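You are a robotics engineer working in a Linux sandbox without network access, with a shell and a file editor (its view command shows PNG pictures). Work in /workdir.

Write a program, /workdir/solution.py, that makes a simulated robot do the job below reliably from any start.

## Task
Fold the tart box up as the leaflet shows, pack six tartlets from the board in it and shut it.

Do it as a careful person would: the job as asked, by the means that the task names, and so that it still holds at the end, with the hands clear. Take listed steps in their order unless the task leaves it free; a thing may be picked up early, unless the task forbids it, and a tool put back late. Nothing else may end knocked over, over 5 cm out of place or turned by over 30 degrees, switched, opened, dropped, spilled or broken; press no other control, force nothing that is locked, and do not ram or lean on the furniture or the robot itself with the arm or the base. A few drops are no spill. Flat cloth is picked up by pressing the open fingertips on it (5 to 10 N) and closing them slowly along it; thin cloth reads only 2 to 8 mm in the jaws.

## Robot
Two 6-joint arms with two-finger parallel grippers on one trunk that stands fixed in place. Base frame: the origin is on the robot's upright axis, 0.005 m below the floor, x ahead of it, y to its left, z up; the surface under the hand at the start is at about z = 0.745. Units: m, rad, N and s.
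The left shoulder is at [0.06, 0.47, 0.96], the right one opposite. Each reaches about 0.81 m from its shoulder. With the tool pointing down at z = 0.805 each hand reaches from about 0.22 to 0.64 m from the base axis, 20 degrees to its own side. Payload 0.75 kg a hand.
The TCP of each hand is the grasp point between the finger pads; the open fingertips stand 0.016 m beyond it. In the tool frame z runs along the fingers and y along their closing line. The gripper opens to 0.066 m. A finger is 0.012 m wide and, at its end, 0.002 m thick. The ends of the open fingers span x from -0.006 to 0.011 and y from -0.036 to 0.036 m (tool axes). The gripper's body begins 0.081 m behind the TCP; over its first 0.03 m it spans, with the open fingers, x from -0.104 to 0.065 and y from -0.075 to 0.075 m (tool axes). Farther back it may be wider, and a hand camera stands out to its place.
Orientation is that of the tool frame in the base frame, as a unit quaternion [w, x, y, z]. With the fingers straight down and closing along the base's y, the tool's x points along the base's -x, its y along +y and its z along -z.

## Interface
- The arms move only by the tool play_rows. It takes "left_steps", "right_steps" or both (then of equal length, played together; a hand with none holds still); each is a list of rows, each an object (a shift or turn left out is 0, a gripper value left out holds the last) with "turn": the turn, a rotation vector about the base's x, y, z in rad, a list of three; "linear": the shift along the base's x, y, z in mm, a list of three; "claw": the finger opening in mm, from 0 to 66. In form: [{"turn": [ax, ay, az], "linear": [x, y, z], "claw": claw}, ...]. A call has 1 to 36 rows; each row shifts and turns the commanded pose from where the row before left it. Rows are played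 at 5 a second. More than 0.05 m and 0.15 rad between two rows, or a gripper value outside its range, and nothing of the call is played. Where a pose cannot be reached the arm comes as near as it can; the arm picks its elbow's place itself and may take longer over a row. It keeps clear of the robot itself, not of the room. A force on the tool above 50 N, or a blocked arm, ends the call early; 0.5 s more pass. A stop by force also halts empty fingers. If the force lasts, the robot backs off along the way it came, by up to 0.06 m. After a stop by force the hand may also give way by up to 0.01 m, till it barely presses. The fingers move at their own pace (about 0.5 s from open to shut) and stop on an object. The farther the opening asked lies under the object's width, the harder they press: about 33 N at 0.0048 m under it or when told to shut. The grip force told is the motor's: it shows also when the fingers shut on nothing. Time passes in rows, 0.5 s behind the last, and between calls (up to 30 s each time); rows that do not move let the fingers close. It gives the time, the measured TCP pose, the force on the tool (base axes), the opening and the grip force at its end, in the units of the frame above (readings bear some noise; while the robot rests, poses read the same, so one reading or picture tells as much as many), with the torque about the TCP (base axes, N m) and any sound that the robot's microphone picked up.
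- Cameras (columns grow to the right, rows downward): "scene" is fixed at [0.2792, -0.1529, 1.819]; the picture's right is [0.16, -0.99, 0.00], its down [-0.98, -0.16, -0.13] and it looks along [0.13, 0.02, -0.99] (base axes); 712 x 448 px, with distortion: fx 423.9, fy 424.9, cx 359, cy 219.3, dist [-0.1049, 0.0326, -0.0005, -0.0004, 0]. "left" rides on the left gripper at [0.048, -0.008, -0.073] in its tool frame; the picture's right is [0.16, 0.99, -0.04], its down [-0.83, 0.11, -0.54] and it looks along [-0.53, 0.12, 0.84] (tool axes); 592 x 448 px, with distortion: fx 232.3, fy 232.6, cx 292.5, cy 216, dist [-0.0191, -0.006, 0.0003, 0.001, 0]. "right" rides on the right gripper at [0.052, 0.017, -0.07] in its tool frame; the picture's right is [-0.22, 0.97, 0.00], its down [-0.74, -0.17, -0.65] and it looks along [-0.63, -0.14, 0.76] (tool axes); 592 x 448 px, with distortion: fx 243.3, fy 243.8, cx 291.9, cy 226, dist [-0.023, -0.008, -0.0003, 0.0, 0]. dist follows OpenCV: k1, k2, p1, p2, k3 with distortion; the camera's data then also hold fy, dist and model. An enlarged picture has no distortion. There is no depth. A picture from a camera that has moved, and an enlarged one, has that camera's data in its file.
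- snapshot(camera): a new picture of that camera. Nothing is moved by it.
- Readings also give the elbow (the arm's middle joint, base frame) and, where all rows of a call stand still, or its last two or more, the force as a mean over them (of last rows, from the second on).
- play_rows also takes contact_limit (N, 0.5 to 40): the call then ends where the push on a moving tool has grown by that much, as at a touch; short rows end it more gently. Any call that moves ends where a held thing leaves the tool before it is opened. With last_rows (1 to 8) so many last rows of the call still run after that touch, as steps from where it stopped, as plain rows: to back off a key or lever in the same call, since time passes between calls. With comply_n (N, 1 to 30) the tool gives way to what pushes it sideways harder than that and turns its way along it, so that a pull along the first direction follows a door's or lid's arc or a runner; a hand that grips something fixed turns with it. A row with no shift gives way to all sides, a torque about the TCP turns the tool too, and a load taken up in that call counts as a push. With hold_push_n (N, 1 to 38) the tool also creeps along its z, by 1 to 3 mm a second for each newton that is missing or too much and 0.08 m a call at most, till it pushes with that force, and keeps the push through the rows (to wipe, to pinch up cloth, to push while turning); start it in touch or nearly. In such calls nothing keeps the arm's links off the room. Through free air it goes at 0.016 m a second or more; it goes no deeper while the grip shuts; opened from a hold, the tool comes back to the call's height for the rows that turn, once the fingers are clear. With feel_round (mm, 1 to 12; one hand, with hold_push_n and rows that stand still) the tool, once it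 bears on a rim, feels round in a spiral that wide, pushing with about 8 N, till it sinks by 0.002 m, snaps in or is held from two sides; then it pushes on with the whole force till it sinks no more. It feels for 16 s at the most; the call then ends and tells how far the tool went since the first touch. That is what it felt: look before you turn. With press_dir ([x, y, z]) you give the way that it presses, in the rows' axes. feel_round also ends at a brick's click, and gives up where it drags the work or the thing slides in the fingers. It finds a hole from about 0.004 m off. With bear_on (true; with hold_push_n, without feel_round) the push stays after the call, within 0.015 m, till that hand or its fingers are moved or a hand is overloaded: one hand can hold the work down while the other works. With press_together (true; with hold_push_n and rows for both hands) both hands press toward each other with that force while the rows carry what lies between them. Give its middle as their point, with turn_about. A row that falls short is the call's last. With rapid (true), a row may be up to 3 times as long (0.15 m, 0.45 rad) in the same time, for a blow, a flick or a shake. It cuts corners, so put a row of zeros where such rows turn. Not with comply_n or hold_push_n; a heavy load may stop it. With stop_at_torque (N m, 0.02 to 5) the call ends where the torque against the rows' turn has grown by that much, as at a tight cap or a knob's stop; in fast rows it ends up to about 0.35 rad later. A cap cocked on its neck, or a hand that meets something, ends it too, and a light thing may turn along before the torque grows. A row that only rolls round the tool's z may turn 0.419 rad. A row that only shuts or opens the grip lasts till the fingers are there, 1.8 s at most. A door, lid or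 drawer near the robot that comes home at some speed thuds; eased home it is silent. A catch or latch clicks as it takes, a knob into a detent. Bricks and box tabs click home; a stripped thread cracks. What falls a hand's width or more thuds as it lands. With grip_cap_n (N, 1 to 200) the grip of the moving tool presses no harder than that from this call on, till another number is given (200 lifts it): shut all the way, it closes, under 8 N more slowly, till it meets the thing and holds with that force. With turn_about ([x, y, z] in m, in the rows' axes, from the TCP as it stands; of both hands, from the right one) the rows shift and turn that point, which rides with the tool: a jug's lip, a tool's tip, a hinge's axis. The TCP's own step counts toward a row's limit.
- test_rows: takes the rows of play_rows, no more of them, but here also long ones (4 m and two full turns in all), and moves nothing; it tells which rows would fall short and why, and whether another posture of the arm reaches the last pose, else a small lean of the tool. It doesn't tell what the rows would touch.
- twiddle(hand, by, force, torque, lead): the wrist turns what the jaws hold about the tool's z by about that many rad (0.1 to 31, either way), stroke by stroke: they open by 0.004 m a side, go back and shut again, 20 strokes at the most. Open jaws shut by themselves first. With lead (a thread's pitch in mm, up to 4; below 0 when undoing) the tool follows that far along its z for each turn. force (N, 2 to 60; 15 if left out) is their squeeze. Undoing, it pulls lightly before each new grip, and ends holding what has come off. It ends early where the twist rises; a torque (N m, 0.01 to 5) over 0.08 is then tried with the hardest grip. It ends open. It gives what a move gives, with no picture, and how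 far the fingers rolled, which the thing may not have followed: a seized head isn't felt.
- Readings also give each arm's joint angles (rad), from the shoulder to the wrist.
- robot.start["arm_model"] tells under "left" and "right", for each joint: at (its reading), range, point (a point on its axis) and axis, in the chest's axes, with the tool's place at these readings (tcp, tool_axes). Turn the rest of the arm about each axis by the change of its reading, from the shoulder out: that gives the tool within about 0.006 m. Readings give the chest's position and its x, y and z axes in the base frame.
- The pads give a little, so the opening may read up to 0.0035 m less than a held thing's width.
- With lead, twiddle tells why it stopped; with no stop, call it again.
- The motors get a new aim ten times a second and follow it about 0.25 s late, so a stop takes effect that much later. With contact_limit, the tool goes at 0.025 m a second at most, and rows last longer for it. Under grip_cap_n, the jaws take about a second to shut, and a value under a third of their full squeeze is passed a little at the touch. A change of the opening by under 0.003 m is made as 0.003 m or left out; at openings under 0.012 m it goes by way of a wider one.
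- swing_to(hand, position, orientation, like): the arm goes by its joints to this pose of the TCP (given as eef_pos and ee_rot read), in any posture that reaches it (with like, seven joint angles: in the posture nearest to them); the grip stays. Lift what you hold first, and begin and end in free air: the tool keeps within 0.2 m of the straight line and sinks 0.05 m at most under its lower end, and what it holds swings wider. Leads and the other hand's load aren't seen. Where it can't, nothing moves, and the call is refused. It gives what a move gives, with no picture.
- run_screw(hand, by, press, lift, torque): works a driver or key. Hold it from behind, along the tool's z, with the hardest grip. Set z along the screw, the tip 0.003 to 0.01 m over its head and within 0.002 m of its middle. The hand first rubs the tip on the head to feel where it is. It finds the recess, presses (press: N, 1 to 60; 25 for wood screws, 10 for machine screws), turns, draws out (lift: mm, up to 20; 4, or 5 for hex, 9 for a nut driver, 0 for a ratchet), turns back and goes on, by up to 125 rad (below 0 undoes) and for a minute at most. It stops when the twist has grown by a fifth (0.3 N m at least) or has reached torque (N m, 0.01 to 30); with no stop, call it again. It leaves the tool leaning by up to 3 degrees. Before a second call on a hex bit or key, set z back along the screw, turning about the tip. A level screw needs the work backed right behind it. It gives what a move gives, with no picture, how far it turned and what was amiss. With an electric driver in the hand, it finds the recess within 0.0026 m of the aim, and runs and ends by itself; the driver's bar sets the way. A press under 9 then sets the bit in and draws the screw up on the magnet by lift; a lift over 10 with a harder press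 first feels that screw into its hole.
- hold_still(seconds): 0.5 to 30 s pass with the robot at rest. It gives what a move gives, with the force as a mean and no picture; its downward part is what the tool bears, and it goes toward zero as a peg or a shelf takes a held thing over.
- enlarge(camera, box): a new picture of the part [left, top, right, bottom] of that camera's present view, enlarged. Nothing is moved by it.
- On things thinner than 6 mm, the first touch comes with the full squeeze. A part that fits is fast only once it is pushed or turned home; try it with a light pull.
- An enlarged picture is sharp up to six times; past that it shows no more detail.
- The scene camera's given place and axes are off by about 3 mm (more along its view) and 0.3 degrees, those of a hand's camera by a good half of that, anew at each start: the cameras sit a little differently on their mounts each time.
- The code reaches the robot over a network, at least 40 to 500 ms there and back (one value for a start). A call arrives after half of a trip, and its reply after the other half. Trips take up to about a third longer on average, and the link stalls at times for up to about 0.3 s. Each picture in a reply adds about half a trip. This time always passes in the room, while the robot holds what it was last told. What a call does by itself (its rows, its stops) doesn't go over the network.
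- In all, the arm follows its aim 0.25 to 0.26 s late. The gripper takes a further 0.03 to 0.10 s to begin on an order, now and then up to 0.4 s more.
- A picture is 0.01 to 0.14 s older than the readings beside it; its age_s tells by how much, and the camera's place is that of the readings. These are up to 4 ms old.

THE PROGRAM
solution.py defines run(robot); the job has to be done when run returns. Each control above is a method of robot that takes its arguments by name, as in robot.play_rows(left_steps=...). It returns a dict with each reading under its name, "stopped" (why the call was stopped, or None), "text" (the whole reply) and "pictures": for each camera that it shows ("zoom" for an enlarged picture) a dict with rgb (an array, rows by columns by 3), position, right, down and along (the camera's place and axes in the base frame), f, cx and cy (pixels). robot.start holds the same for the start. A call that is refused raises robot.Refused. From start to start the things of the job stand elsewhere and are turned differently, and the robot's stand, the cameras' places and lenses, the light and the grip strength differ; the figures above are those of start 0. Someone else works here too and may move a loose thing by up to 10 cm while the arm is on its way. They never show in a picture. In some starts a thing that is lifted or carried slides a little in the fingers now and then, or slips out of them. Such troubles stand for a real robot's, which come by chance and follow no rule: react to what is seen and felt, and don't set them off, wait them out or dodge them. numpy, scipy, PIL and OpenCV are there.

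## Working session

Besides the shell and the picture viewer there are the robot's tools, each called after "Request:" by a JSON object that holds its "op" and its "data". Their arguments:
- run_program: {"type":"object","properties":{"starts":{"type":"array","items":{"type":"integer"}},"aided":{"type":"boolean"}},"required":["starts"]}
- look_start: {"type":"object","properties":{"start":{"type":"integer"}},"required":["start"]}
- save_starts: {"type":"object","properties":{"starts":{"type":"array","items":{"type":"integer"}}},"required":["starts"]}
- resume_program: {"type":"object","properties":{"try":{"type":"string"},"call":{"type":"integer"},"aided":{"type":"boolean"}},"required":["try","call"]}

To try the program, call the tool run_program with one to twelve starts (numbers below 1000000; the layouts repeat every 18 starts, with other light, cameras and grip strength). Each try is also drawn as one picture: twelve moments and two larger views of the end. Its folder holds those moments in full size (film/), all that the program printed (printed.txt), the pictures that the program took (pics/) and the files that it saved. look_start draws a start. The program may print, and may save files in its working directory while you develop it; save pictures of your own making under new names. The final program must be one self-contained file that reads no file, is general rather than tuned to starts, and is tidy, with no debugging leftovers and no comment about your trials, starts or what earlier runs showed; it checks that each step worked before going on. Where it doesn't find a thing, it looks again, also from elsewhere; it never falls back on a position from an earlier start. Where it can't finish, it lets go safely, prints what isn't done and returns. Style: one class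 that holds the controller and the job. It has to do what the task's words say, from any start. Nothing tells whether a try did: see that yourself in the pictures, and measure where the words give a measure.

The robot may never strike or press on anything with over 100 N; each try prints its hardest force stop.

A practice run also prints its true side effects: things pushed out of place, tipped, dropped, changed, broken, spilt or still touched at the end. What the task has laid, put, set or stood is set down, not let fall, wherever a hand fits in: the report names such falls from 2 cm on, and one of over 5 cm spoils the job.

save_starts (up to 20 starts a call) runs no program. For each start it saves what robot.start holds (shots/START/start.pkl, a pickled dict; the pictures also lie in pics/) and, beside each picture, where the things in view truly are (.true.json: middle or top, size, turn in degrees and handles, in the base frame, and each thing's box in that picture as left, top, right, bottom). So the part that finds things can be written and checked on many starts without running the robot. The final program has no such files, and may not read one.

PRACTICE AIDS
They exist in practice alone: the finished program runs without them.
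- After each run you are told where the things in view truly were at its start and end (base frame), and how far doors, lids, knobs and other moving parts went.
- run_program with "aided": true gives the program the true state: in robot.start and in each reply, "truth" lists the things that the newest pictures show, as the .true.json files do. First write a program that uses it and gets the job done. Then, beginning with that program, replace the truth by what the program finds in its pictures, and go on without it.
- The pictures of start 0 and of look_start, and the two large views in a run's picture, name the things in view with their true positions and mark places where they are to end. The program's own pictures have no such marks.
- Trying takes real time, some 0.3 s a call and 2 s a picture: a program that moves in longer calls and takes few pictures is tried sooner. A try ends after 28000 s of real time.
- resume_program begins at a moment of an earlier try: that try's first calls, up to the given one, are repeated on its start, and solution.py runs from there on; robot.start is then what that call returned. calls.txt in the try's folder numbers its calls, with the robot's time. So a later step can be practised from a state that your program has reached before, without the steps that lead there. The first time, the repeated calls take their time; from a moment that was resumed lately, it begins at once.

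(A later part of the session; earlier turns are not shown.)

```bash
cd /workdir && cat src/a_head.py src/c_ctl.py
```

```text
"""Fold the tart box, pack six tartlets in it and shut it."""
import re

import cv2
import numpy as np
from scipy.spatial.transform import Rotation


def vec(*values):
    return np.array(values, float)


def unit(v):
    v = np.asarray(v, float)
    return v / (np.linalg.norm(v, axis=-1, keepdims=True) + 1e-12)


def sin(degrees):
    return np.sin(np.radians(degrees))


def cos(degrees):
    return np.cos(np.radians(degrees))


def bearing(v):
    return np.degrees(np.arctan2(v[1], v[0]))


def turn(rotation_vector):
    return cv2.Rodrigues(np.asarray(rotation_vector, float))[0]


def about(axis, degrees):
    return turn(np.radians(degrees) * np.asarray(axis, float))


def rotvec(matrix):
    return Rotation.from_matrix(matrix).as_rotvec()


def tool_axes(along, closing):
    """The tool's orientation from the way its fingers point and the line they close on."""
    z = unit(along)
    y = unit(closing - z * (closing @ z))
    return np.c_[np.cross(y, z), y, z]


X, Y, Z = np.eye(3)
HANDS = ("left", "right")

# The arms. All lengths in this program are in mm.
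SHOULDER = {"left": vec(60, 470, 960), "right": vec(60, -470, 960)}
JOINT_SIGN = {"left": vec(-1, 1, 1, -1, 1, -1), "right": np.ones(6)}
UPPER_ARM, FOREARM, HAND, ELBOW_CRANK = 305.85, 300.0, 199.8, 0.196
JOINT_LOW = vec(-3.054, -1.815, 0.26, -3.054, 0.26, -3.054)      # elbow and wrist stay short of straight
JOINT_HIGH = vec(3.054, 1.22, 3.106, 3.054, 2.199, 3.054)
JOINT_STICTION = vec(3.8, 12.5, 8.5, 3, 2.5, 5) / 1000          # rad
JOINT_STIFFNESS = vec(90, 235, 220, 70, 130, 25) * 1000         # N mm / rad


def forward(hand, q):
    """The TCP's place and axes, and the Jacobian of its place and turn."""
    swivel = turn(Z * q[0])
    elbow = SHOULDER[hand] + swivel @ turn(Y * (q[1] + ELBOW_CRANK)) @ Z * UPPER_ARM
    forearm = swivel @ turn(Y * (q[1] + q[2])) @ turn(Z * q[3])
    wrist = elbow + forearm[:, 2] * FOREARM
    axes = forearm @ turn(Y * q[4]) @ turn(Z * q[5])
    tcp = wrist + axes[:, 2] * HAND
    spins = np.array([Z, swivel[:, 1], swivel[:, 1], forearm[:, 2], forearm[:, 1], axes[:, 2]])
    pivots = np.array([SHOULDER[hand], SHOULDER[hand], elbow, wrist, wrist, wrist])
    return tcp, axes, spins, pivots


def inverse(hand, tcp, axes):
    """The joint angles for a TCP pose, or None beyond the arm's length."""
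    wrist = tcp - axes[:, 2] * HAND - SHOULDER[hand]
    c = (wrist @ wrist - UPPER_ARM ** 2 - FOREARM ** 2) / (2 * UPPER_ARM * FOREARM)
    if abs(c) > 1:
        return None
    bend = np.arccos(c)
    swivel = np.arctan2(wrist[1], wrist[0])
    lift = np.arctan2(np.hypot(*wrist[:2]), wrist[2]) - np.arctan2(FOREARM * np.sin(bend), UPPER_ARM + FOREARM * c)
    m = (turn(Z * swivel) @ turn(Y * (lift + bend))).T @ axes
    return vec(swivel, lift - ELBOW_CRANK, bend + ELBOW_CRANK, np.arctan2(m[1, 2], m[0, 2]),
               np.arccos(np.clip(m[2, 2], -1, 1)), np.arctan2(m[2, 1], -m[2, 0]))


# The blank, laid flat: x runs across it, y from the front wall to the lid, and the origin is under the
# middle of the base. Each panel: its parent, the way out over its crease, the crease's distance, its corners.
CARD = 3.2


def strip(near_half, near, far_half, far):
    return [(-near_half, near), (near_half, near), (far_half, far), (-far_half, far)]


PANELS = {
    "base": (None, Y, 0, strip(96.5, -86.5, 96.5, 86.5)),
    "front wall": ("base", -Y, 86.5, strip(98.1, -86.5, 98.1, -133.5)),
    "wall top": ("front wall", -Y, 133.5, strip(93.8, -133.5, 93.5, -140.5)),
    "inner wall": ("wall top", -Y, 140.5, strip(93.5, -140.5, 90.8, -185.3)),
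    "back wall": ("base", Y, 86.5, strip(96.6, 86.5, 96.6, 134.3)),
    "lid": ("back wall", Y, 134.3, strip(92.7, 134.3, 92.7, 297)),
    "lid flap": ("lid", Y, 297, strip(87.6, 297, 75.3, 336)),
}
SIDES = {-1: "left", 1: "right"}
for _sign, _side in SIDES.items():
    for _name, _parent, _out, _crease, _corners in (
            ("side", "base", X * _sign, 96.5, [(96.5, -83.5), (143.7, -83.5), (143.7, 83.5), (96.5, 83.5)]),
            ("front ear", _side + " side", -Y, 83.3, [(100.3, -83.3), (100.3, -143), (131.4, -143), (141.7, -123.2), (141.7, -83.3)]),
            ("back ear", _side + " side", Y, 83.3, [(100.3, 83.3), (100.3, 138), (131.5, 138), (141.7, 117.8), (141.7, 83.3)]),
            ("tab", "inner wall", -Y, 185.3, [(35.5, -185.3), (38, -188.3), (68.5, -188.3), (71, -185.3)]),
            ("lid wing", "lid", X * _sign, 92.7, [(92.7, 138), (107, 146.7), (115, 155), (123.3, 167.5), (131.3, 183.5),
                                                 (131.3, 275), (92.7, 290.5)])):
        PANELS[_side + " " + _name] = (_parent, _out, _crease, [(x * _sign, y) for x, y in _corners])
SIDE_WALLS = ("left side", "right side")
CREASES = [name for name in PANELS if name != "base" and not name.endswith("tab")]


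def rest_angle(folded):
    """What is left of a fold when the card has sprung back."""
    return 0.63 * (folded - 12)


def panel_frames(angles):
    """For each panel, the turn and shift that take it from the flat blank to the box with these crease angles."""
    frames = {"base": (np.eye(3), np.zeros(3))}
    for name, (parent, out, crease, _) in list(PANELS.items())[1:]:
        axes, shift = frames[parent]
        if angles.get(name):
            fold, pivot = about(vec(out[1], -out[0], 0), angles[name]), out * crease + Z * CARD / 2
            axes, shift = axes @ fold, shift + axes @ (pivot - fold @ pivot)
        frames[name] = axes, shift
    return frames


def panel_edges(corners):
    """Start, end and outward normal of each edge of a convex panel, halfway through the card."""
    start = np.c_[corners, np.full(len(corners), CARD / 2)]
    end = np.roll(start, -1, 0)
    out = unit(np.cross(end - start, Z))
    return start, end, out * np.sign(((start - start.mean(0)) * out).sum(1))[:, None]


def rim_points(spacing=4.0):
    """Points along all panels' edges: panel number, place and outward normal."""
    found = []
    for number, panel in enumerate(PANELS.values()):
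        for a, b, out in zip(*panel_edges(panel[3])):
            count = int(np.linalg.norm(b - a) / spacing) - 1
            found += [(number, a + (b - a) * (k + 1) / (count + 1), out) for k in range(count)]
    return [np.array(column) for column in zip(*found)]


RIM_PANEL, RIM_POINT, RIM_OUT = rim_points()


class Trouble(Exception):
    """A step did not go as it should."""


def gravity_sag(hand, q):
    """How far each joint gives under the arm's weight."""
    _, axes, spins, pivots = forward(hand, q)
    links = (unit(pivots[2] - pivots[1]), unit(pivots[3] - pivots[2]), axes[:, 2])
    gives = (vec(0, 13, 0, 0, 0, 0), vec(0, 9, 10, 0, 0, 0), vec(0, 3, 3, 6, 6, 0))
    return (sum(spins @ np.cross(link, -Z) * give for link, give in zip(links, gives)) + vec(0, 0, 3, 0, 2, 0)) / 1000


def waypoint(at, axes, claw, finger=0, gap=None, push=(0, 0, 0), speed=20.0):
    """A fingertip (finger -1 or 1, 0 for midway) at a place, pushing with a force, reached at `speed` mm a row."""
    tip = vec(3, finger * ((claw if gap is None else gap) / 2 + 1), 16)
    return dict(tcp=at - axes @ tip, axes=axes, tip=tip, claw=float(claw), push=np.asarray(push, float), speed=speed)


def backed(point, by, claw):
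    return dict(point, tcp=point["tcp"] - point["axes"][:, 2] * by, claw=claw, push=np.zeros(3), speed=20.0)


def taking(point, opening):
    """The way in to pinch something at a waypoint."""
    return [backed(point, 50, opening), backed(point, 0, opening)] + [backed(point, 0, 0)] * 4


def leaving(point):
    """The way to ease a pinch and draw back."""
    return [backed(point, 0, claw) for claw in (0, 8, 14, 24, 24)] + [backed(point, 45, 24)]


def pinching(way, opening):
    return taking(way[0], opening) + way + leaving(way[-1])


BOARD, TARTLET_HEIGHT, TARTLET_RADIUS = 12.0, 22.0, 25.0
PLINTH_EDGE, PLINTH_TOP = 181.0, 875.0
BEYOND_REACH = 1000.0
HAND_HULL = np.array([(x, y, z) for x, half, z in ((3, 36, 16), (-25, 70, -75), (25, 70, -75), (-25, 70, -115), (25, 70, -115),
                                                   (-115, 25, -100), (-115, 25, -145), (50, 25, -70), (-30, 35, -200), (30, 35, -200))
                      for y in (-half, half)], float)
HAND_BALLS = np.array([(3, 0, 0, 20), (0, -25, -45, 35), (0, 25, -45, 35), (0, -55, -95, 32), (0, 0, -95, 35), (0, 55, -95, 32),
                       (-85, 0, -122, 38), (57, 0, -78, 28), (0, 0, -150, 48), (0, 0, -200, 48)], float)
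PARKED = {"left": vec(240, 660, 980), "right": vec(260, -520, 980)}
LANE = (300.0, 410.0)
ARM_ERRORS = vec(*[2.5] * 6, 8, 8, 8, 1.5, 1.5, 1.5, 0.2, 0.2, 0.2)
CELL = 4.0
GRID = np.dstack(np.meshgrid(np.arange(60, 900, CELL), np.arange(-600, 1000, CELL), indexing="ij"))


def on_grid(image, places):
    cells = np.clip(np.round((places[..., :2] - GRID[0, 0]) / CELL).astype(int), 0, np.array(image.shape[:2]) - 1)
    return image[cells[..., 0], cells[..., 1]]


def depth_in(mask):
    return CELL * cv2.distanceTransform(mask.astype(np.uint8), cv2.DIST_L2, 5)


def on_boxes(boxes, x, y):
    """Where a point of the box lies on the table, for each of several places of the box."""
    c, s = cos(boxes[:, 2]), sin(boxes[:, 2])
    return boxes[:, :2] + np.c_[x * c - y * s, x * s + y * c]


def hand_balls(way):
    return np.array([point["tcp"] + HAND_BALLS[:, :3] @ point["axes"].T for point in way])


def room_between(left, right):
    return (np.linalg.norm(left[:, None, :, None] - right[None, :, None], axis=-1) - HAND_BALLS[:, 3:] - HAND_BALLS[:, 3]).min()


class TartBoxJob:
    def __init__(self, robot):
        self.robot = robot
        self.reading = robot.start
        self.errors = {hand: np.zeros(15) for hand in HANDS}    # joint zeros, base shift, camera shift and turn
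        self.commanded = {hand: self.read_pose(hand) for hand in HANDS}
        self.wanted = {hand: self.pose(hand) for hand in HANDS}
        self.claw = {hand: None for hand in HANDS}
        self.push = {hand: np.zeros(3) for hand in HANDS}
        self.lead = {hand: np.outer((1, -1), JOINT_STICTION) for hand in HANDS}    # of the command, going up and down
        self.heading = {hand: np.zeros(6) for hand in HANDS}
        self.clicks = 0
        self.table = 745.0
        self.box = np.zeros(3)                                  # x, y, yaw
        self.angles = dict.fromkeys(CREASES, 0.0)
        self.heights = np.zeros(GRID.shape[:2])                 # of what else stands on the table

    # ---- Arms

    def call(self, control, **arguments):
        reply = getattr(self.robot, control)(**arguments)
        if "left_eef_pos" in reply:
            self.reading = reply
            self.clicks += "".join(re.findall("heard.*", reply["text"])).count("click")
        return reply

    def read_pose(self, hand):
        w, x, y, z = self.reading[hand + "_ee_rot"]
        return np.array(self.reading[hand + "_eef_pos"]) * 1000, Rotation.from_quat([x, y, z, w]).as_matrix()

    def motors(self, hand):
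        coarse = np.delete(self.reading[hand + "_joint angles"], 2) * JOINT_SIGN[hand]
        fine = inverse(hand, *self.read_pose(hand))
        return fine if fine is not None and abs(fine - coarse).max() < 0.02 else coarse

    def pose(self, hand, motors=None, errors=None):
        """Where the TCP truly is."""
        errors = self.errors[hand] if errors is None else errors
        tcp, axes = forward(hand, (self.motors(hand) if motors is None else motors) + np.radians(errors[:6]))[:2]
        return tcp + errors[6:9], axes

    def gap(self, hand):
        return float(np.clip(self.reading[hand + "_finger_gap"] * 1000, 0, 66))

    def joints(self, hand, tcp, axes, margin=0.0):
        """The motor angles that truly give this pose, or None where the arm can't take it."""
        q = inverse(hand, tcp - self.errors[hand][6:9], axes)
        if q is None:
            return None
        q = q - np.radians(self.errors[hand][:6])
        return q if (q > JOINT_LOW + margin).all() and (q < JOINT_HIGH - margin).all() else None

    def shortfall(self, hand, point, margin=0.0):
        """How much too near the plinth or the things on the table the hand comes at a waypoint."""
        q = self.joints(hand, point["tcp"], point["axes"], margin)
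        if q is None:
            return BEYOND_REACH
        tcp, axes = self.command(hand, q, point["push"])
        hull = point["tcp"] + HAND_HULL @ point["axes"].T
        both = np.r_[hull, tcp + HAND_HULL @ axes.T]
        plinth = np.minimum(PLINTH_EDGE + 40 * margin - both[:, 0], PLINTH_TOP - both[:, 2])
        things = self.table + 5 + 60 * margin + on_grid(self.heights, hull[2:]) - hull[2:, 2]
        return max(plinth.max(), things.max() / 3, 0.0)

    def can_reach(self, hand, point, margin=0.15):
        return not self.shortfall(hand, point, margin)

    def effort(self, hand, way):
        """How awkward a way is: out of reach, near the arm's limits, much leaning, or much turning of the wrist."""
        shortfall = max(self.shortfall(hand, point) for point in way)
        if shortfall == BEYOND_REACH:
            return 20 * BEYOND_REACH
        swings = abs(np.diff([self.motors(hand)] + [self.joints(hand, point["tcp"], point["axes"]) for point in way], axis=0))
        if (swings[1:] > 1.5).any():
            return 10 * BEYOND_REACH
        tight = not all(self.can_reach(hand, point) for point in way)
        lean = sum(np.hypot(*point["axes"][:2, 2]) for point in (way[0], way[-1]))
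        return 100 * bool(shortfall) + 20 * (shortfall + tight + lean) + 3 * swings[0].max()

    def best_ways(self, keep_clear=(), **choices):
        """Of several ways for one hand or both: those of least effort that keep the hands apart."""
        ways = [choices.get(hand) or [[dict(tcp=self.wanted[hand][0], axes=self.wanted[hand][1], push=self.push[hand])]] for hand in HANDS]
        cost = np.add.outer(*([self.effort(hand, way) for way in own] for hand, own in zip(HANDS, ways)))
        room = np.array([[room_between(left, right) for right in map(hand_balls, ways[1])]
                         for left in (hand_balls([*way, *keep_clear]) for way in ways[0])])
        best = np.unravel_index((cost + np.interp(room, (-100, 0, 25, 70), (3000, 110, 22, 0))).argmin(), cost.shape)
        if cost[best] > 100 or room[best] < 10: print("plan", round(cost[best]), round(room[best]))  # DEV
        chosen = [own[k] for hand, own, k in zip(HANDS, ways, best) if hand in choices]
        return chosen if len(chosen) > 1 else chosen[0]

    def command(self, hand, q, push):
        """The pose to command so that the joints come to q, allowing for their sag, their friction and the push wanted."""
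        tcp, _, spins, pivots = forward(hand, q)
        strain = np.cross(spins, tcp - pivots) @ push / JOINT_STIFFNESS
        lead = (self.lead[hand] * (1 + np.outer((1, -1), self.heading[hand]))).mean(0)
        return forward(hand, np.clip(q - gravity_sag(hand, q) + lead + strain, JOINT_LOW + 0.01, JOINT_HIGH - 0.03))[:2]

    def play(self, commands, options):
        """Play as many of the commands (for each hand: place, axes, opening) as one call takes. Returns the rest, and why it stopped."""
        rows, done = {hand + "_steps": [] for hand in commands[0]}, []
        for number, command in enumerate(commands):
            steps = {hand: (tcp - self.commanded[hand][0], rotvec(axes @ self.commanded[hand][1].T)) for hand, (tcp, axes, _) in command.items()}
            count = int(max(max(np.linalg.norm(shift) / 49, np.linalg.norm(spin) / 0.148) for shift, spin in steps.values())) + 1
            if len(done) + count > 36:
                break
            for hand, (tcp, axes, claw) in command.items():
                row = {"linear": list(steps[hand][0] / count), "turn": list(steps[hand][1] / count)}
                rows[hand + "_steps"] += [row if claw in (None, self.claw[hand]) else dict(row, claw=claw)] + [row] * (count - 1)
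                self.commanded[hand], self.claw[hand] = (tcp, axes), claw
            done += [number] * count
        reply = self.call("play_rows", **rows, **options)
        why = "an arm fell short" if "out of reach" in reply["text"] else reply["stopped"]
        if not why:
            return commands[done[-1] + 1:], None
        for hand in commands[0]:
            self.wake(hand)
        row = re.search(r"stopped in row (\d+)", reply["text"])
        return commands[done[:int(row[1]) if row else None][-1]:], why

    def path(self, hand, way):
        """Joint angles, opening and push, row by row. A waypoint with no speed is reached by the joints' own way."""
        (tcp, axes), push = self.wanted[hand], self.push[hand]
        q = self.joints(hand, tcp, axes)
        steps = [(self.motors(hand) if q is None else q, self.claw[hand], push)]
        for point in way:
            begin, q0 = tcp + axes @ point["tip"], steps[-1][0]
            shift, spin = point["tcp"] + point["axes"] @ point["tip"] - begin, rotvec(point["axes"] @ axes.T)
            q1 = self.joints(hand, point["tcp"], point["axes"])
            if q1 is None:
                raise Trouble(f"the {hand} arm can't reach there")
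            if point["speed"]:
                count = int(max(np.linalg.norm(shift) / point["speed"], np.linalg.norm(spin) / 0.1)) + 1
            else:
                count = int(max(np.linalg.norm(shift) / 40, np.linalg.norm(spin) / 0.13, abs(q1 - q0).max() / 0.18)) + 1
            eased = point is way[-1] and np.linalg.norm(shift) > 8 * count
            for part in np.r_[1:count, [count - 0.4, count - 0.1] if eased else [], count] / count:
                now = turn(spin * part) @ axes
                q = self.joints(hand, begin + shift * part - now @ point["tip"], now) if point["speed"] else q0 + (q1 - q0) * part
                if q is None or abs(q - steps[-1][0]).max() > 1:
                    raise Trouble(f"the {hand} arm can't follow that way")
                steps.append((q, point["claw"], push + (point["push"] - push) * part))
            tcp, axes, push = point["tcp"], point["axes"], point["push"]
        return steps

    def move(self, left=(), right=(), carrying=False, **options):
        """Take one hand or both through waypoints."""
        ways = {hand: list(way) for hand, way in zip(HANDS, (left, right)) if len(way)}
        paths = {hand: self.path(hand, way) for hand, way in ways.items()}
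        tracks = {hand: [] for hand in ways}
        for hand, path in paths.items():
            if path[-1][1] != path[-2][1]:
                path.append(path[-1])
            # The fingers answer a row sooner than the arm does, so they are told a row later.
            for (q_before, claw, _), (q, _, push) in zip(path, path[1:]):
                self.heading[hand] = np.clip(self.heading[hand] + (q - q_before) / 0.002, -1, 1)
                tracks[hand].append((*self.command(hand, q, push), claw))
            last = ways[hand][-1]
            self.wanted[hand], self.push[hand] = (last["tcp"], last["axes"]), last["push"]
        commands = [{hand: track[min(k, len(track) - 1)] for hand, track in tracks.items()} for k in range(max(map(len, tracks.values())))]
        stops = 0
        while commands:
            commands, why = self.play(commands, options)
            stops += bool(why)
            # Card that parts from a finger while it is being folded stops a call too; the fold then goes on.
            if why and (carrying or stops > 4 or "left the tool" not in why):
                for hand in ways:
                    self.wanted[hand], self.push[hand] = self.pose(hand), np.zeros(3)
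                raise Trouble(why)

    def settle(self, hand, way, within=1.5, **options):
        """Move through free air, then nudge the joints that friction has left off their aim."""
        for _ in range(4):
            self.move(**{hand: way}, **options)
            off = self.joints(hand, *self.wanted[hand]) - self.motors(hand)
            heading, usual = self.heading[hand], np.outer((1, -1), JOINT_STICTION)
            learnt = np.array([heading == 1, heading == -1]) * off * np.where(off * heading > 0, 0.7, 0.4)
            self.lead[hand] = np.clip(self.lead[hand] + learnt, usual - 0.012, usual + 0.012)
            if np.linalg.norm(self.pose(hand)[0] - self.wanted[hand][0]) < within:
                return
            self.heading[hand], way = np.where(abs(off) > 0.001, np.sign(off), 0), way[-1:]

    def here(self, hand):
        tcp, axes = self.wanted[hand]
        return waypoint(tcp + axes @ vec(3, 0, 16), axes, self.gap(hand) if self.claw[hand] is None else self.claw[hand])

    def aloft(self, hand, point):
        """The waypoint raised clear of the box, and drawn towards the shoulder as far as the arm needs it."""
        top = max(place_points(panel_frames(self.angles), RIM_PANEL, RIM_POINT)[:, 2].max(), 50) + 35
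        tcp = point["tcp"] + Z * max(self.table + top - (point["tcp"] + HAND_HULL @ point["axes"].T)[:, 2].min(), 0)
        for back in range(0, 100, 8):
            nearer = tcp + unit((SHOULDER[hand] - tcp + HAND * point["axes"][:, 2]) * (1, 1, 0)) * back
            if self.joints(hand, nearer, point["axes"]) is not None:
                return dict(point, tcp=nearer, push=np.zeros(3), speed=0)
        return dict(point, speed=0)

    def route(self, hand, point):
        """The way to a waypoint over everything that lies on the table."""
        ends = [self.aloft(hand, self.here(hand)), self.aloft(hand, point)]
        first, last = (self.joints(hand, end["tcp"], end["axes"]) for end in ends)
        if first is None or last is None:
            return [ends[1], dict(point, speed=0)]
        middle = [self.pose(hand, q) for q in np.linspace(first, last, int(abs(last - first).max() / 0.7) + 2)[1:-1]]
        return [ends[0], *(self.aloft(hand, dict(ends[1], tcp=tcp, axes=axes)) for tcp, axes in middle), ends[1], dict(point, speed=0)]

    def travel(self, hand, point):
        self.move(**{hand: self.route(hand, point) + [point]})

    def approach(self, hand, way, within=2.5):
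        """Come to rest at the second waypoint of a way, by way of the first."""
        self.lead[hand] = np.outer((1, -1), JOINT_STICTION)
        self.settle(hand, self.route(hand, way[0]) + [dict(way[1], speed=20)], within, grip_cap_n=200)

    def follow(self, hand, way, within=2.5):
        self.approach(hand, way, within)
        self.move(**{hand: way[2:]})

    def park(self, *hands):
        self.move(**{hand: self.route(hand, waypoint(PARKED[hand], tool_axes(-Z, Y), 66)) for hand in hands})

    def wake(self, hand):
        """Make the arm's commanded pose a known one, which holds it where it is."""
        self.heading[hand], self.claw[hand] = np.zeros(6), None
        tcp, axes = self.commanded[hand] = self.command(hand, self.motors(hand), np.zeros(3))
        x, y, z, w = Rotation.from_matrix(axes).as_quat()
        try:
            self.call("swing_to", hand=hand, position=list(tcp / 1000), orientation=[w, x, y, z], like=list(self.reading[hand + "_joint angles"]))
        except self.robot.Refused as e:
            print("REFUSED", e)  # DEV
            self.commanded[hand] = self.read_pose(hand)
```

```bash
cd /workdir && cat src/f_flap.py src/g_front.py src/h_back.py
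```

```text
    # ---- Folding a flap with one hand: one finger holds the card down inside the crease, the other works the flap

    def rolled(self, flap, roll):
        """The way the fingers point and close when the hand is rolled over a crease."""
        out = flap["out"]
        along = (out * sin(roll) - Z * cos(roll)) * cos(flap["skew"]) + np.cross(out, Z) * sin(flap["skew"])
        return along, flap["sense"] * (out * cos(roll) + Z * sin(roll))

    def straddle(self, flap, inside, height, roll, gap, claw=None, press=0.0, pull=0.0, **more):
        """The holding fingertip `inside` the crease, with the hand rolled so that the other finger rises."""
        return self.at(flap["crease"] - flap["out"] * inside + Z * height, *self.rolled(flap, roll), gap if claw is None else claw,
                       finger=-flap["sense"], gap=gap, push=-press * Z - pull * flap["out"], **more)

    def flaps(self, name):
        """The places along a flap's crease, and the turns of the hand, at which it can be worked."""
        _, out, crease, corners = PANELS[name]
        corners, lengthwise = np.c_[corners, np.zeros(len(corners))], abs(np.cross(out, Z))
        edge = corners[corners @ out > (corners @ out).max() - 1] @ lengthwise
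        return [dict(name=name, out=out, length=(corners @ out).max() - crease, sense=sense, skew=skew, aside=abs(aside),
                     crease=out * crease + lengthwise * (edge.mean() + aside * np.ptp(edge)))
                for aside in (0, 0.27, -0.27) for sense in (1, -1) for skew in (0, 12, -12, 24, -24)]

    def flap(self, name):
        """The handiest way for the left hand to straddle a flap's crease."""
        def effort(flap):
            way = [self.straddle(flap, 63.5 - flap["length"] + roll / 4, CARD, roll, 66 - roll, press=30, pull=4) for roll in range(0, 43, 7)]
            return min(self.effort("left", way), self.effort("left", way[:-1]) + 100) + 30 * flap["aside"]

        return min((dict(flap, effort=effort(flap)) for flap in self.flaps(name)), key=lambda flap: flap["effort"])

    def hover(self, flap):
        below = self.straddle(flap, 16, 0, 0, 66)
        ahead = unit((below["tcp"] - SHOULDER["left"]) * (1, 1, 0))
        for lean in (0, 10, 20, 30):
            along = ahead * sin(lean) - Z * cos(lean)
            point = waypoint(below["tcp"] - along * 150, tool_axes(along, below["axes"][:, 1]), 66, speed=0)
            if self.can_reach("left", point):
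                break
        self.travel("left", point)

    def hold_down(self, flap, inside, roll, press):
        self.approach("left", [self.straddle(flap, inside, height, roll, 66) for height in (75, 10)])
        self.move([self.straddle(flap, inside, CARD, roll, 66, press=press * k / 3, pull=k, speed=5) for k in range(4)])
        tcp, axes = self.pose("left")
        self.errors["left"][8] -= 0.6 * np.clip((tcp + axes @ vec(3, -34 * flap["sense"], 16))[2] - self.table - CARD, -4, 4)

    def easing(self, flap, inside, roll, press):
        """The way to let a flap spring back slowly."""
        return [self.straddle(flap, inside, CARD, roll, gap, press=press) for gap in np.r_[np.arange(self.gap("left") + 4, 64, 6), 66]]

    def lift_off(self, flap, inside, roll):
        self.move([self.straddle(flap, inside, CARD, roll, 66, press=12), self.straddle(flap, inside, 8, roll, 66),
                   self.straddle(flap, inside, 12, 0, 66), self.straddle(flap, min(inside, 25), 60, 0, 66)])

    def pry(self, flap, squeeze=17, pull=7, dip=2.3, press=30):
        """Pinch the flap's edge and roll the hand, so that friction lifts it; then again, with a deeper hold each time."""
        length, name = flap["length"], flap["name"]
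        inside = 63.5 - length * cos(self.angles[name]) - 2 * sin(self.angles[name])

        def roll_and_gap(angle, depth):
            edge = vec(inside + length * cos(angle), length * sin(angle) - 2.7)
            gap = np.sqrt(max(edge @ edge - depth ** 2, 1))
            return bearing(edge) - bearing((gap, depth)), gap - 1

        self.hold_down(flap, inside, -dip, press)
        for _ in range(4):
            depth = max(length * sin(self.angles[name]) - 0.7, 0)
            steps = [(*roll_and_gap(angle, depth), angle) for angle in np.arange(self.angles[name], 115, 4)]
            gap = steps[0][1]
            self.move([self.straddle(flap, inside, CARD, -dip, gap, gap - 12, press, pull - 1)] * 6, grip_cap_n=squeeze if depth < 6 else 12)
            steps = [(roll, gap, angle) for roll, gap, angle in steps[1:]
                     if roll < 33 + min(depth, 8) and (roll < 15 or self.can_reach("left", self.straddle(flap, inside, CARD, roll, gap), 0.02))]
            self.move([self.straddle(flap, inside, CARD, roll, gap, max(gap - 12, 0), press + 4, pull + 1) for roll, gap, _ in steps])
            roll, gap, angle = steps[-1]
            held = self.reading["left_grip_force"] > 4
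            self.move(self.easing(flap, inside, roll, press) + [self.straddle(flap, inside, CARD, 0, 66, press=press)] * held)
            if not held:
                break
            self.angles[name], roll = rest_angle(angle - 4), 0
            if self.angles[name] > 45:
                break
        self.lift_off(flap, inside, roll)

    def bend(self, flap, end, press=28):
        """Close the fingers on a flap that is off the table, roll the hand on over it, and let it come back slowly."""
        length, angle = flap["length"], self.angles[flap["name"]]
        inside = min(60 - length * cos(angle), 45)
        steps = [(0, 66, angle)]
        for a in np.arange(angle, end, 0.5):
            face = np.linspace(0, length, 100)[:, None] * vec(cos(a), sin(a)) + vec(inside + 1.6 * sin(a), -2 - 1.6 * cos(a))
            if a < 138:
                roll = np.clip((a - 65) * 0.75, 0, 42)
                touched = np.argmax(face @ vec(cos(roll), sin(roll)) * (face @ vec(-sin(roll), cos(roll)) >= 0))
            else:
                roll = bearing(face[touched])
            gap = min(face[touched] @ vec(cos(roll), sin(roll)) - 1, steps[-1][1])
            if steps[-1][1] - gap >= 3 or abs(roll - steps[-1][0]) > 4 or a >= end - 0.5:
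                steps.append((roll, gap, a))
        steps = [step for step in steps if not step[0] or self.can_reach("left", self.straddle(flap, inside, CARD, *step[:2]), 0.02)]
        end = steps[-1][2]
        self.hold_down(flap, inside, 0, press)
        self.move([self.straddle(flap, inside, CARD, roll, gap, None, press, np.interp(a, (30, 120, 150), (2, 5, 0))) for roll, gap, a in steps],
                  grip_cap_n=200)
        rest = self.angles[flap["name"]] = rest_angle(end)
        back = [step for step in steps[::-1] if step[2] > rest - 15]
        self.move([self.straddle(flap, inside, CARD, roll, gap, None, press) for roll, gap, _ in back])
        self.move(self.easing(flap, inside, back[-1][0], press))
        self.lift_off(flap, inside, back[-1][0])

    def on_wall(self, flap, angle, up, box=None, **more):
        """The fingertips shut on a standing flap, `up` from its crease."""
        out, roll = flap["out"], np.clip(angle - 90, 0, 50)
        return self.at(flap["crease"] + Z * CARD / 2 + (out * cos(angle) + Z * sin(angle)) * up, *self.rolled(flap, roll), 0, box, **more)

    def crease(self, name, end=152, press=24):
        """Take a standing side by its top and press it over."""
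        angle, rest = self.angles[name], rest_angle(end - 16)
        angles = np.r_[np.arange(angle, end, 5), end, np.arange(end, rest, -4)]
        self.follow("left", self.best_ways(left=[
            pinching([self.on_wall(flap, a, 35, push=-Z * np.interp(a, (85, 100, 145), (0, 5, press))) for a in angles], 44)
            for flap in self.flaps(name) if not flap["aside"]]))
        self.angles[name] = rest
        self.park("left")
        self.look({name: 10})

    def carry(self, *stage):
        """Slide the box by one of its sides to where the next stage is best done."""
        def sliding(flap):
            angle = self.angles[flap["name"]]
            return pinching([self.on_wall(flap, a, 26, box) for a, box in ((angle, self.box), *((90, box) for box in boxes), (angle, goal))], 48)

        goal = self.work_place(stage)
        if goal is self.box:
            return
        print("goal", stage, goal, self.clearance(goal[None]))  # DEV
        boxes = self.slide_way(goal)
        self.follow("left", self.best_ways(left=[sliding(flap) for name in SIDE_WALLS if self.angles[name] > 40 for flap in self.flaps(name)]))
        self.box = goal
        self.park("left")
        self.look()

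    def raise_flap(self, name):
        for _ in range(4):
            flap = self.flap(name)
            self.hover(flap)
            self.look({name: 15}, ["left"])
            if self.angles[name] > 42:
                return
            self.pry(flap)
        raise Trouble(f"the {name} won't come up")

    # ---- The sides and the front

    def fold_sides(self):
        names = sorted(SIDE_WALLS, key=lambda name: self.flap(name)["effort"])
        self.raise_flap(names[0])
        self.carry("side", "front")
        self.crease(names[0])
        self.carry("side")
        self.raise_flap(names[1])
        self.carry("side")
        self.crease(names[1])

    def leaning(self, hand, lean, aside=0.0):
        """The way the fingers point, in the box's frame, when a hand leans back towards its shoulder."""
        origin, axes = self.box_frame()
        return unit((origin - SHOULDER[hand]) * (1, 1, 0)) @ axes @ about(Z, -aside) * sin(lean) - Z * cos(lean)

    def ear_ways(self, name, far=158):
        """Ways for the left hand to twist an ear in by its free end. Its side leans out, so that the ear clears the base."""
        wall, out, _, corners = PANELS[name]

        def on_ear(angle, sense):
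            up = PANELS[wall][1]
            return self.astride(name, {wall: 82, name: angle}, (up * 127.5 + out * (abs(corners[1][1]) - 17))[:2], -up, sense)

        angles = np.r_[np.linspace(self.angles[name], far, 12), far, np.linspace(far, rest_angle(far), 8)]
        return [pinching([on_ear(angle, sense) for angle in angles], 40) for sense in (1, -1)]

    def fold_front_ear(self, sign):
        """The right hand presses the blank down while the left folds the ear."""
        def pressing(x, lean, closing):
            return [self.at(vec(x, -170, height), self.leaning("right", lean), closing, 0, push=-Z * press, speed=5)
                    for height, press in ((70, 0), (12, 0), (CARD, 0), (CARD, 8), (CARD, 15))]

        name = SIDES[sign] + " front ear"
        way, hold = self.best_ways(left=self.ear_ways(name), right=[
            pressing(-sign * x, lean, about(Z, yaw)[0]) for x in (0, 35, 70) for lean in (20, 30, 40, 48) for yaw in range(0, 360, 45)])
        self.follow("right", hold, within=4)
        self.follow("left", way)
        self.angles[name] = 82
        self.park(*HANDS)
        self.look({name: 10})

    def over_front_wall(self, steps, sense, lean):
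        """One fingertip `inside` the front wall's crease at a height, the other one outside."""
        return [dict(self.at(vec(55, inside - 86.5, height), -Z * cos(lean) + X * sin(lean), Y * sense, claw, finger=sense,
                             gap=max(claw, inside), push=-Z * press, speed=5), hold=(sense, lean)) for inside, height, claw, press in steps]

    def roll_front_wall(self):
        """The left hand tips the box; the right gets a finger under the front wall, stands it up and rolls it over."""
        def sweep(leans, aside):
            steps = [(-135, 70, 0, 0), (-120, 9, 0, 0), (-88, 11, 0, 0)]
            steps += [(-84 * cos(a), 84 * sin(a), 2 * sin(a), 2 * cos(a)) for a in range(18, 91, 12)]
            steps += [(11, 81, 4, -2), (20, 74, 3, -4), (25, 64, 2, -6), (27, 55, 1, -8), (27, 50, 1, -9)]
            return [self.at(vec(-68, s - 86.5, z), self.leaning("right", np.interp(s, (-88, 0), leans), aside), Y, 28, finger=-1,
                            push=vec(0, ahead, up), speed=8) for s, z, ahead, up in steps]

        def grip(flap):
            origin, axes = self.box_frame()
            pivot, tilt, upright = origin + axes @ X * 100, about(axes @ Y, 9), self.on_wall(flap, 89, 28, speed=5)
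            tipped = dict(upright, tcp=pivot + tilt @ (upright["tcp"] - pivot), axes=tilt @ upright["axes"])
            return taking(self.on_wall(flap, self.angles["left side"], 28), 36) + [upright, tipped]

        later = self.over_front_wall([(37, 50, 54, 0)], -1, -8)
        hold, way = self.best_ways(left=[grip(flap) for flap in self.flaps("left side") if flap["crease"][1] > 20 and not flap["skew"]],
                                   right=[sweep((first, last), aside) for first in (35, 40) for last in (35, 40, 45, 50, 55)
                                          for aside in (-20, -10, 0, 12, 20)], keep_clear=later)
        upright = hold[-2]
        self.follow("left", hold)
        self.follow("right", way[:3])
        self.move([dict(upright, push=-Z * press) for press in (0, 10, 20)])
        self.move(right=way[3:10])
        self.move(right=way[10:])
        self.move(leaving(upright))
        self.angles.update({"front wall": 90, "wall top": 90, "inner wall": 5, "left side": 90, "right side": 90,
                            "left front ear": 90, "right front ear": 90})

    def seat_far_ear(self):
        """Stand the far side upright, which lets its ear slip in under the front wall's top."""
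        self.follow("left", self.best_ways(left=[pinching([self.on_wall(flap, angle, 28) for angle in (*range(86, 95), 94, 92, 90)], 36)
                                                 for flap in self.flaps("right side")]))

    def tuck_inner_wall(self):
        """The left hand takes over: one finger backs the front wall while the other turns the inner wall down to its slots."""
        take = [(37, 110, 54, 0), (37, 58, 54, 0), (37, 49, 54, 4), (37, 42, 54, 4)]
        down = [(36, 34, 48, 4), (34, 28, 40, 3), (30, 25, 32, 2), (26, 23, 27, 2), (23, 18, 23.5, 2), (22, 12, 23.5, 3), (22, 10, 23.5, 4)]
        squeeze = [(20, 10, 0, 2), (14, 12, 0, 1)] + [(10, 14, 0, 0)] * 5
        way = self.best_ways(left=[self.over_front_wall(take, sense, lean) for sense in (1, -1) for lean in (-8, 0, 8)])
        hold = way[0]["hold"]
        self.follow("left", way, within=2)
        lifted = dict(self.here("right"), tcp=self.wanted["right"][0] + Z * 25, push=Z * 4, speed=8)
        self.move(right=[lifted, lifted, backed(lifted, 70, 28)])
        self.park("right")
        self.look()
        self.move(self.over_front_wall(down, *hold))
        for _ in range(5):
            self.move(self.over_front_wall(squeeze, *hold))
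            if self.gap("left") < 10.5:
                break
        self.move(self.over_front_wall([(10, 13, 0, press) for press in (8, 16, 24, 24, 24, 24, 10)], *hold))
        self.move(leaving(self.here("left")))
        self.angles["inner wall"] = 90
        self.park("left")
        self.look({"front wall": 10})

    def press_tabs_home(self):
        def pressing(sense, lean, presses):
            return [self.at(vec(0, -80, height), self.leaning("left", lean), X * sense, 60, push=-Z * press, speed=5) for height, press in presses]

        way = self.best_ways(left=[pressing(sense, lean, [(100, 0), (57, 0), (51, 4)]) for sense in (1, -1) for lean in (0, 10)])
        self.follow("left", way, within=1.5)
        for press in (10, 16, 22, 29, 36):
            self.move([dict(way[-1], push=-Z * press)] * 4)
            if self.clicks >= 2:
                break
        self.move(way[::-1])
        self.park("left")
        self.look()

    def fold_front(self):
        for sign in SIDES:
            self.carry("front")
            self.fold_front_ear(sign)
        self.mark("ears")  # DEV
        self.roll_front_wall()
        self.look()
        self.mark("S1")  # DEV
        self.seat_far_ear()
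        self.tuck_inner_wall()
        if self.clicks < 2:
            self.press_tabs_home()

    # ---- The back and the lid

    def astride(self, name, angles, place, along, sense):
        """The fingertips shut on a panel. The place and the way they point are given as on the flat blank."""
        axes, shift = panel_frames(angles)[name]
        return self.at(axes @ vec(*place, CARD / 2) + shift, axes @ along, axes[:, 2] * sense, 0)

    def hold_box(self):
        """The right hand takes the near side by its front end, with its bulk turned away from the lid."""
        grips = [self.astride("left side", {"left side": 89}, (-129.5, -53), X * cos(lean) + Y * sin(lean), sense)
                 for sense in (1, -1) for lean in (35, 40)]
        way = self.best_ways(right=[taking(grip, 30) + [dict(grip, push=-Z * 12)] for grip in grips if grip["axes"][2, 0] > 0])
        self.follow("right", [dict(way[1], tcp=way[1]["tcp"] + Z * 45)] + way[1:])
        return way[-1]

    def release_box(self, grip):
        away = self.box_frame()[1] @ vec(0, -16, 22)
        self.move(right=[backed(grip, 0, claw) for claw in (0, 30, 30)] + [dict(backed(grip, 0, 30), tcp=grip["tcp"] + away * k) for k in (1, (4, 4, 1))])

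    def fold_back_ears(self):
        names = [side + " back ear" for side in SIDES.values()]
        grip = self.hold_box()
        self.look()
        for name in names:
            self.follow("left", self.best_ways(left=self.ear_ways(name)))
            self.angles[name] = 83
        self.release_box(grip)
        self.park(*HANDS)
        self.look(dict.fromkeys(names, 10))

    def fold_wing(self, name):
        self.carry(name)
        self.raise_flap(name)
        self.bend(self.flap(name), 174)

    def raise_back_wall(self):
        """While the right hand holds the box, the left swings the lid up by its flap."""
        def swing(sense, skew):
            backs = np.r_[np.linspace(self.angles["back wall"], 92, 12), np.linspace(92, 35, 8)]
            return pinching([self.astride("lid flap", {"back wall": back, "lid flap": self.angles["lid flap"]}, (0, 321),
                                          -Y * cos(skew) + X * sin(skew), sense) for back in backs], 32)

        self.carry("back")
        grip = self.hold_box()
        self.look({"lid flap": 5})
        self.follow("left", self.best_ways(left=[swing(sense, skew) for sense in (1, -1) for skew in (0, 15, -15, 30, -30)]))
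        self.angles["back wall"] = 28
        self.release_box(grip)
        self.park(*HANDS)
        self.look({"back wall": 8})

    def fold_back(self):
        self.carry("back")
        self.fold_back_ears()
        self.mark("be")  # DEV
        for side in ("right", "left"):
            self.fold_wing(side + " lid wing")
        self.raise_flap("lid flap")
        self.mark("flat")  # DEV
        self.raise_back_wall()
```

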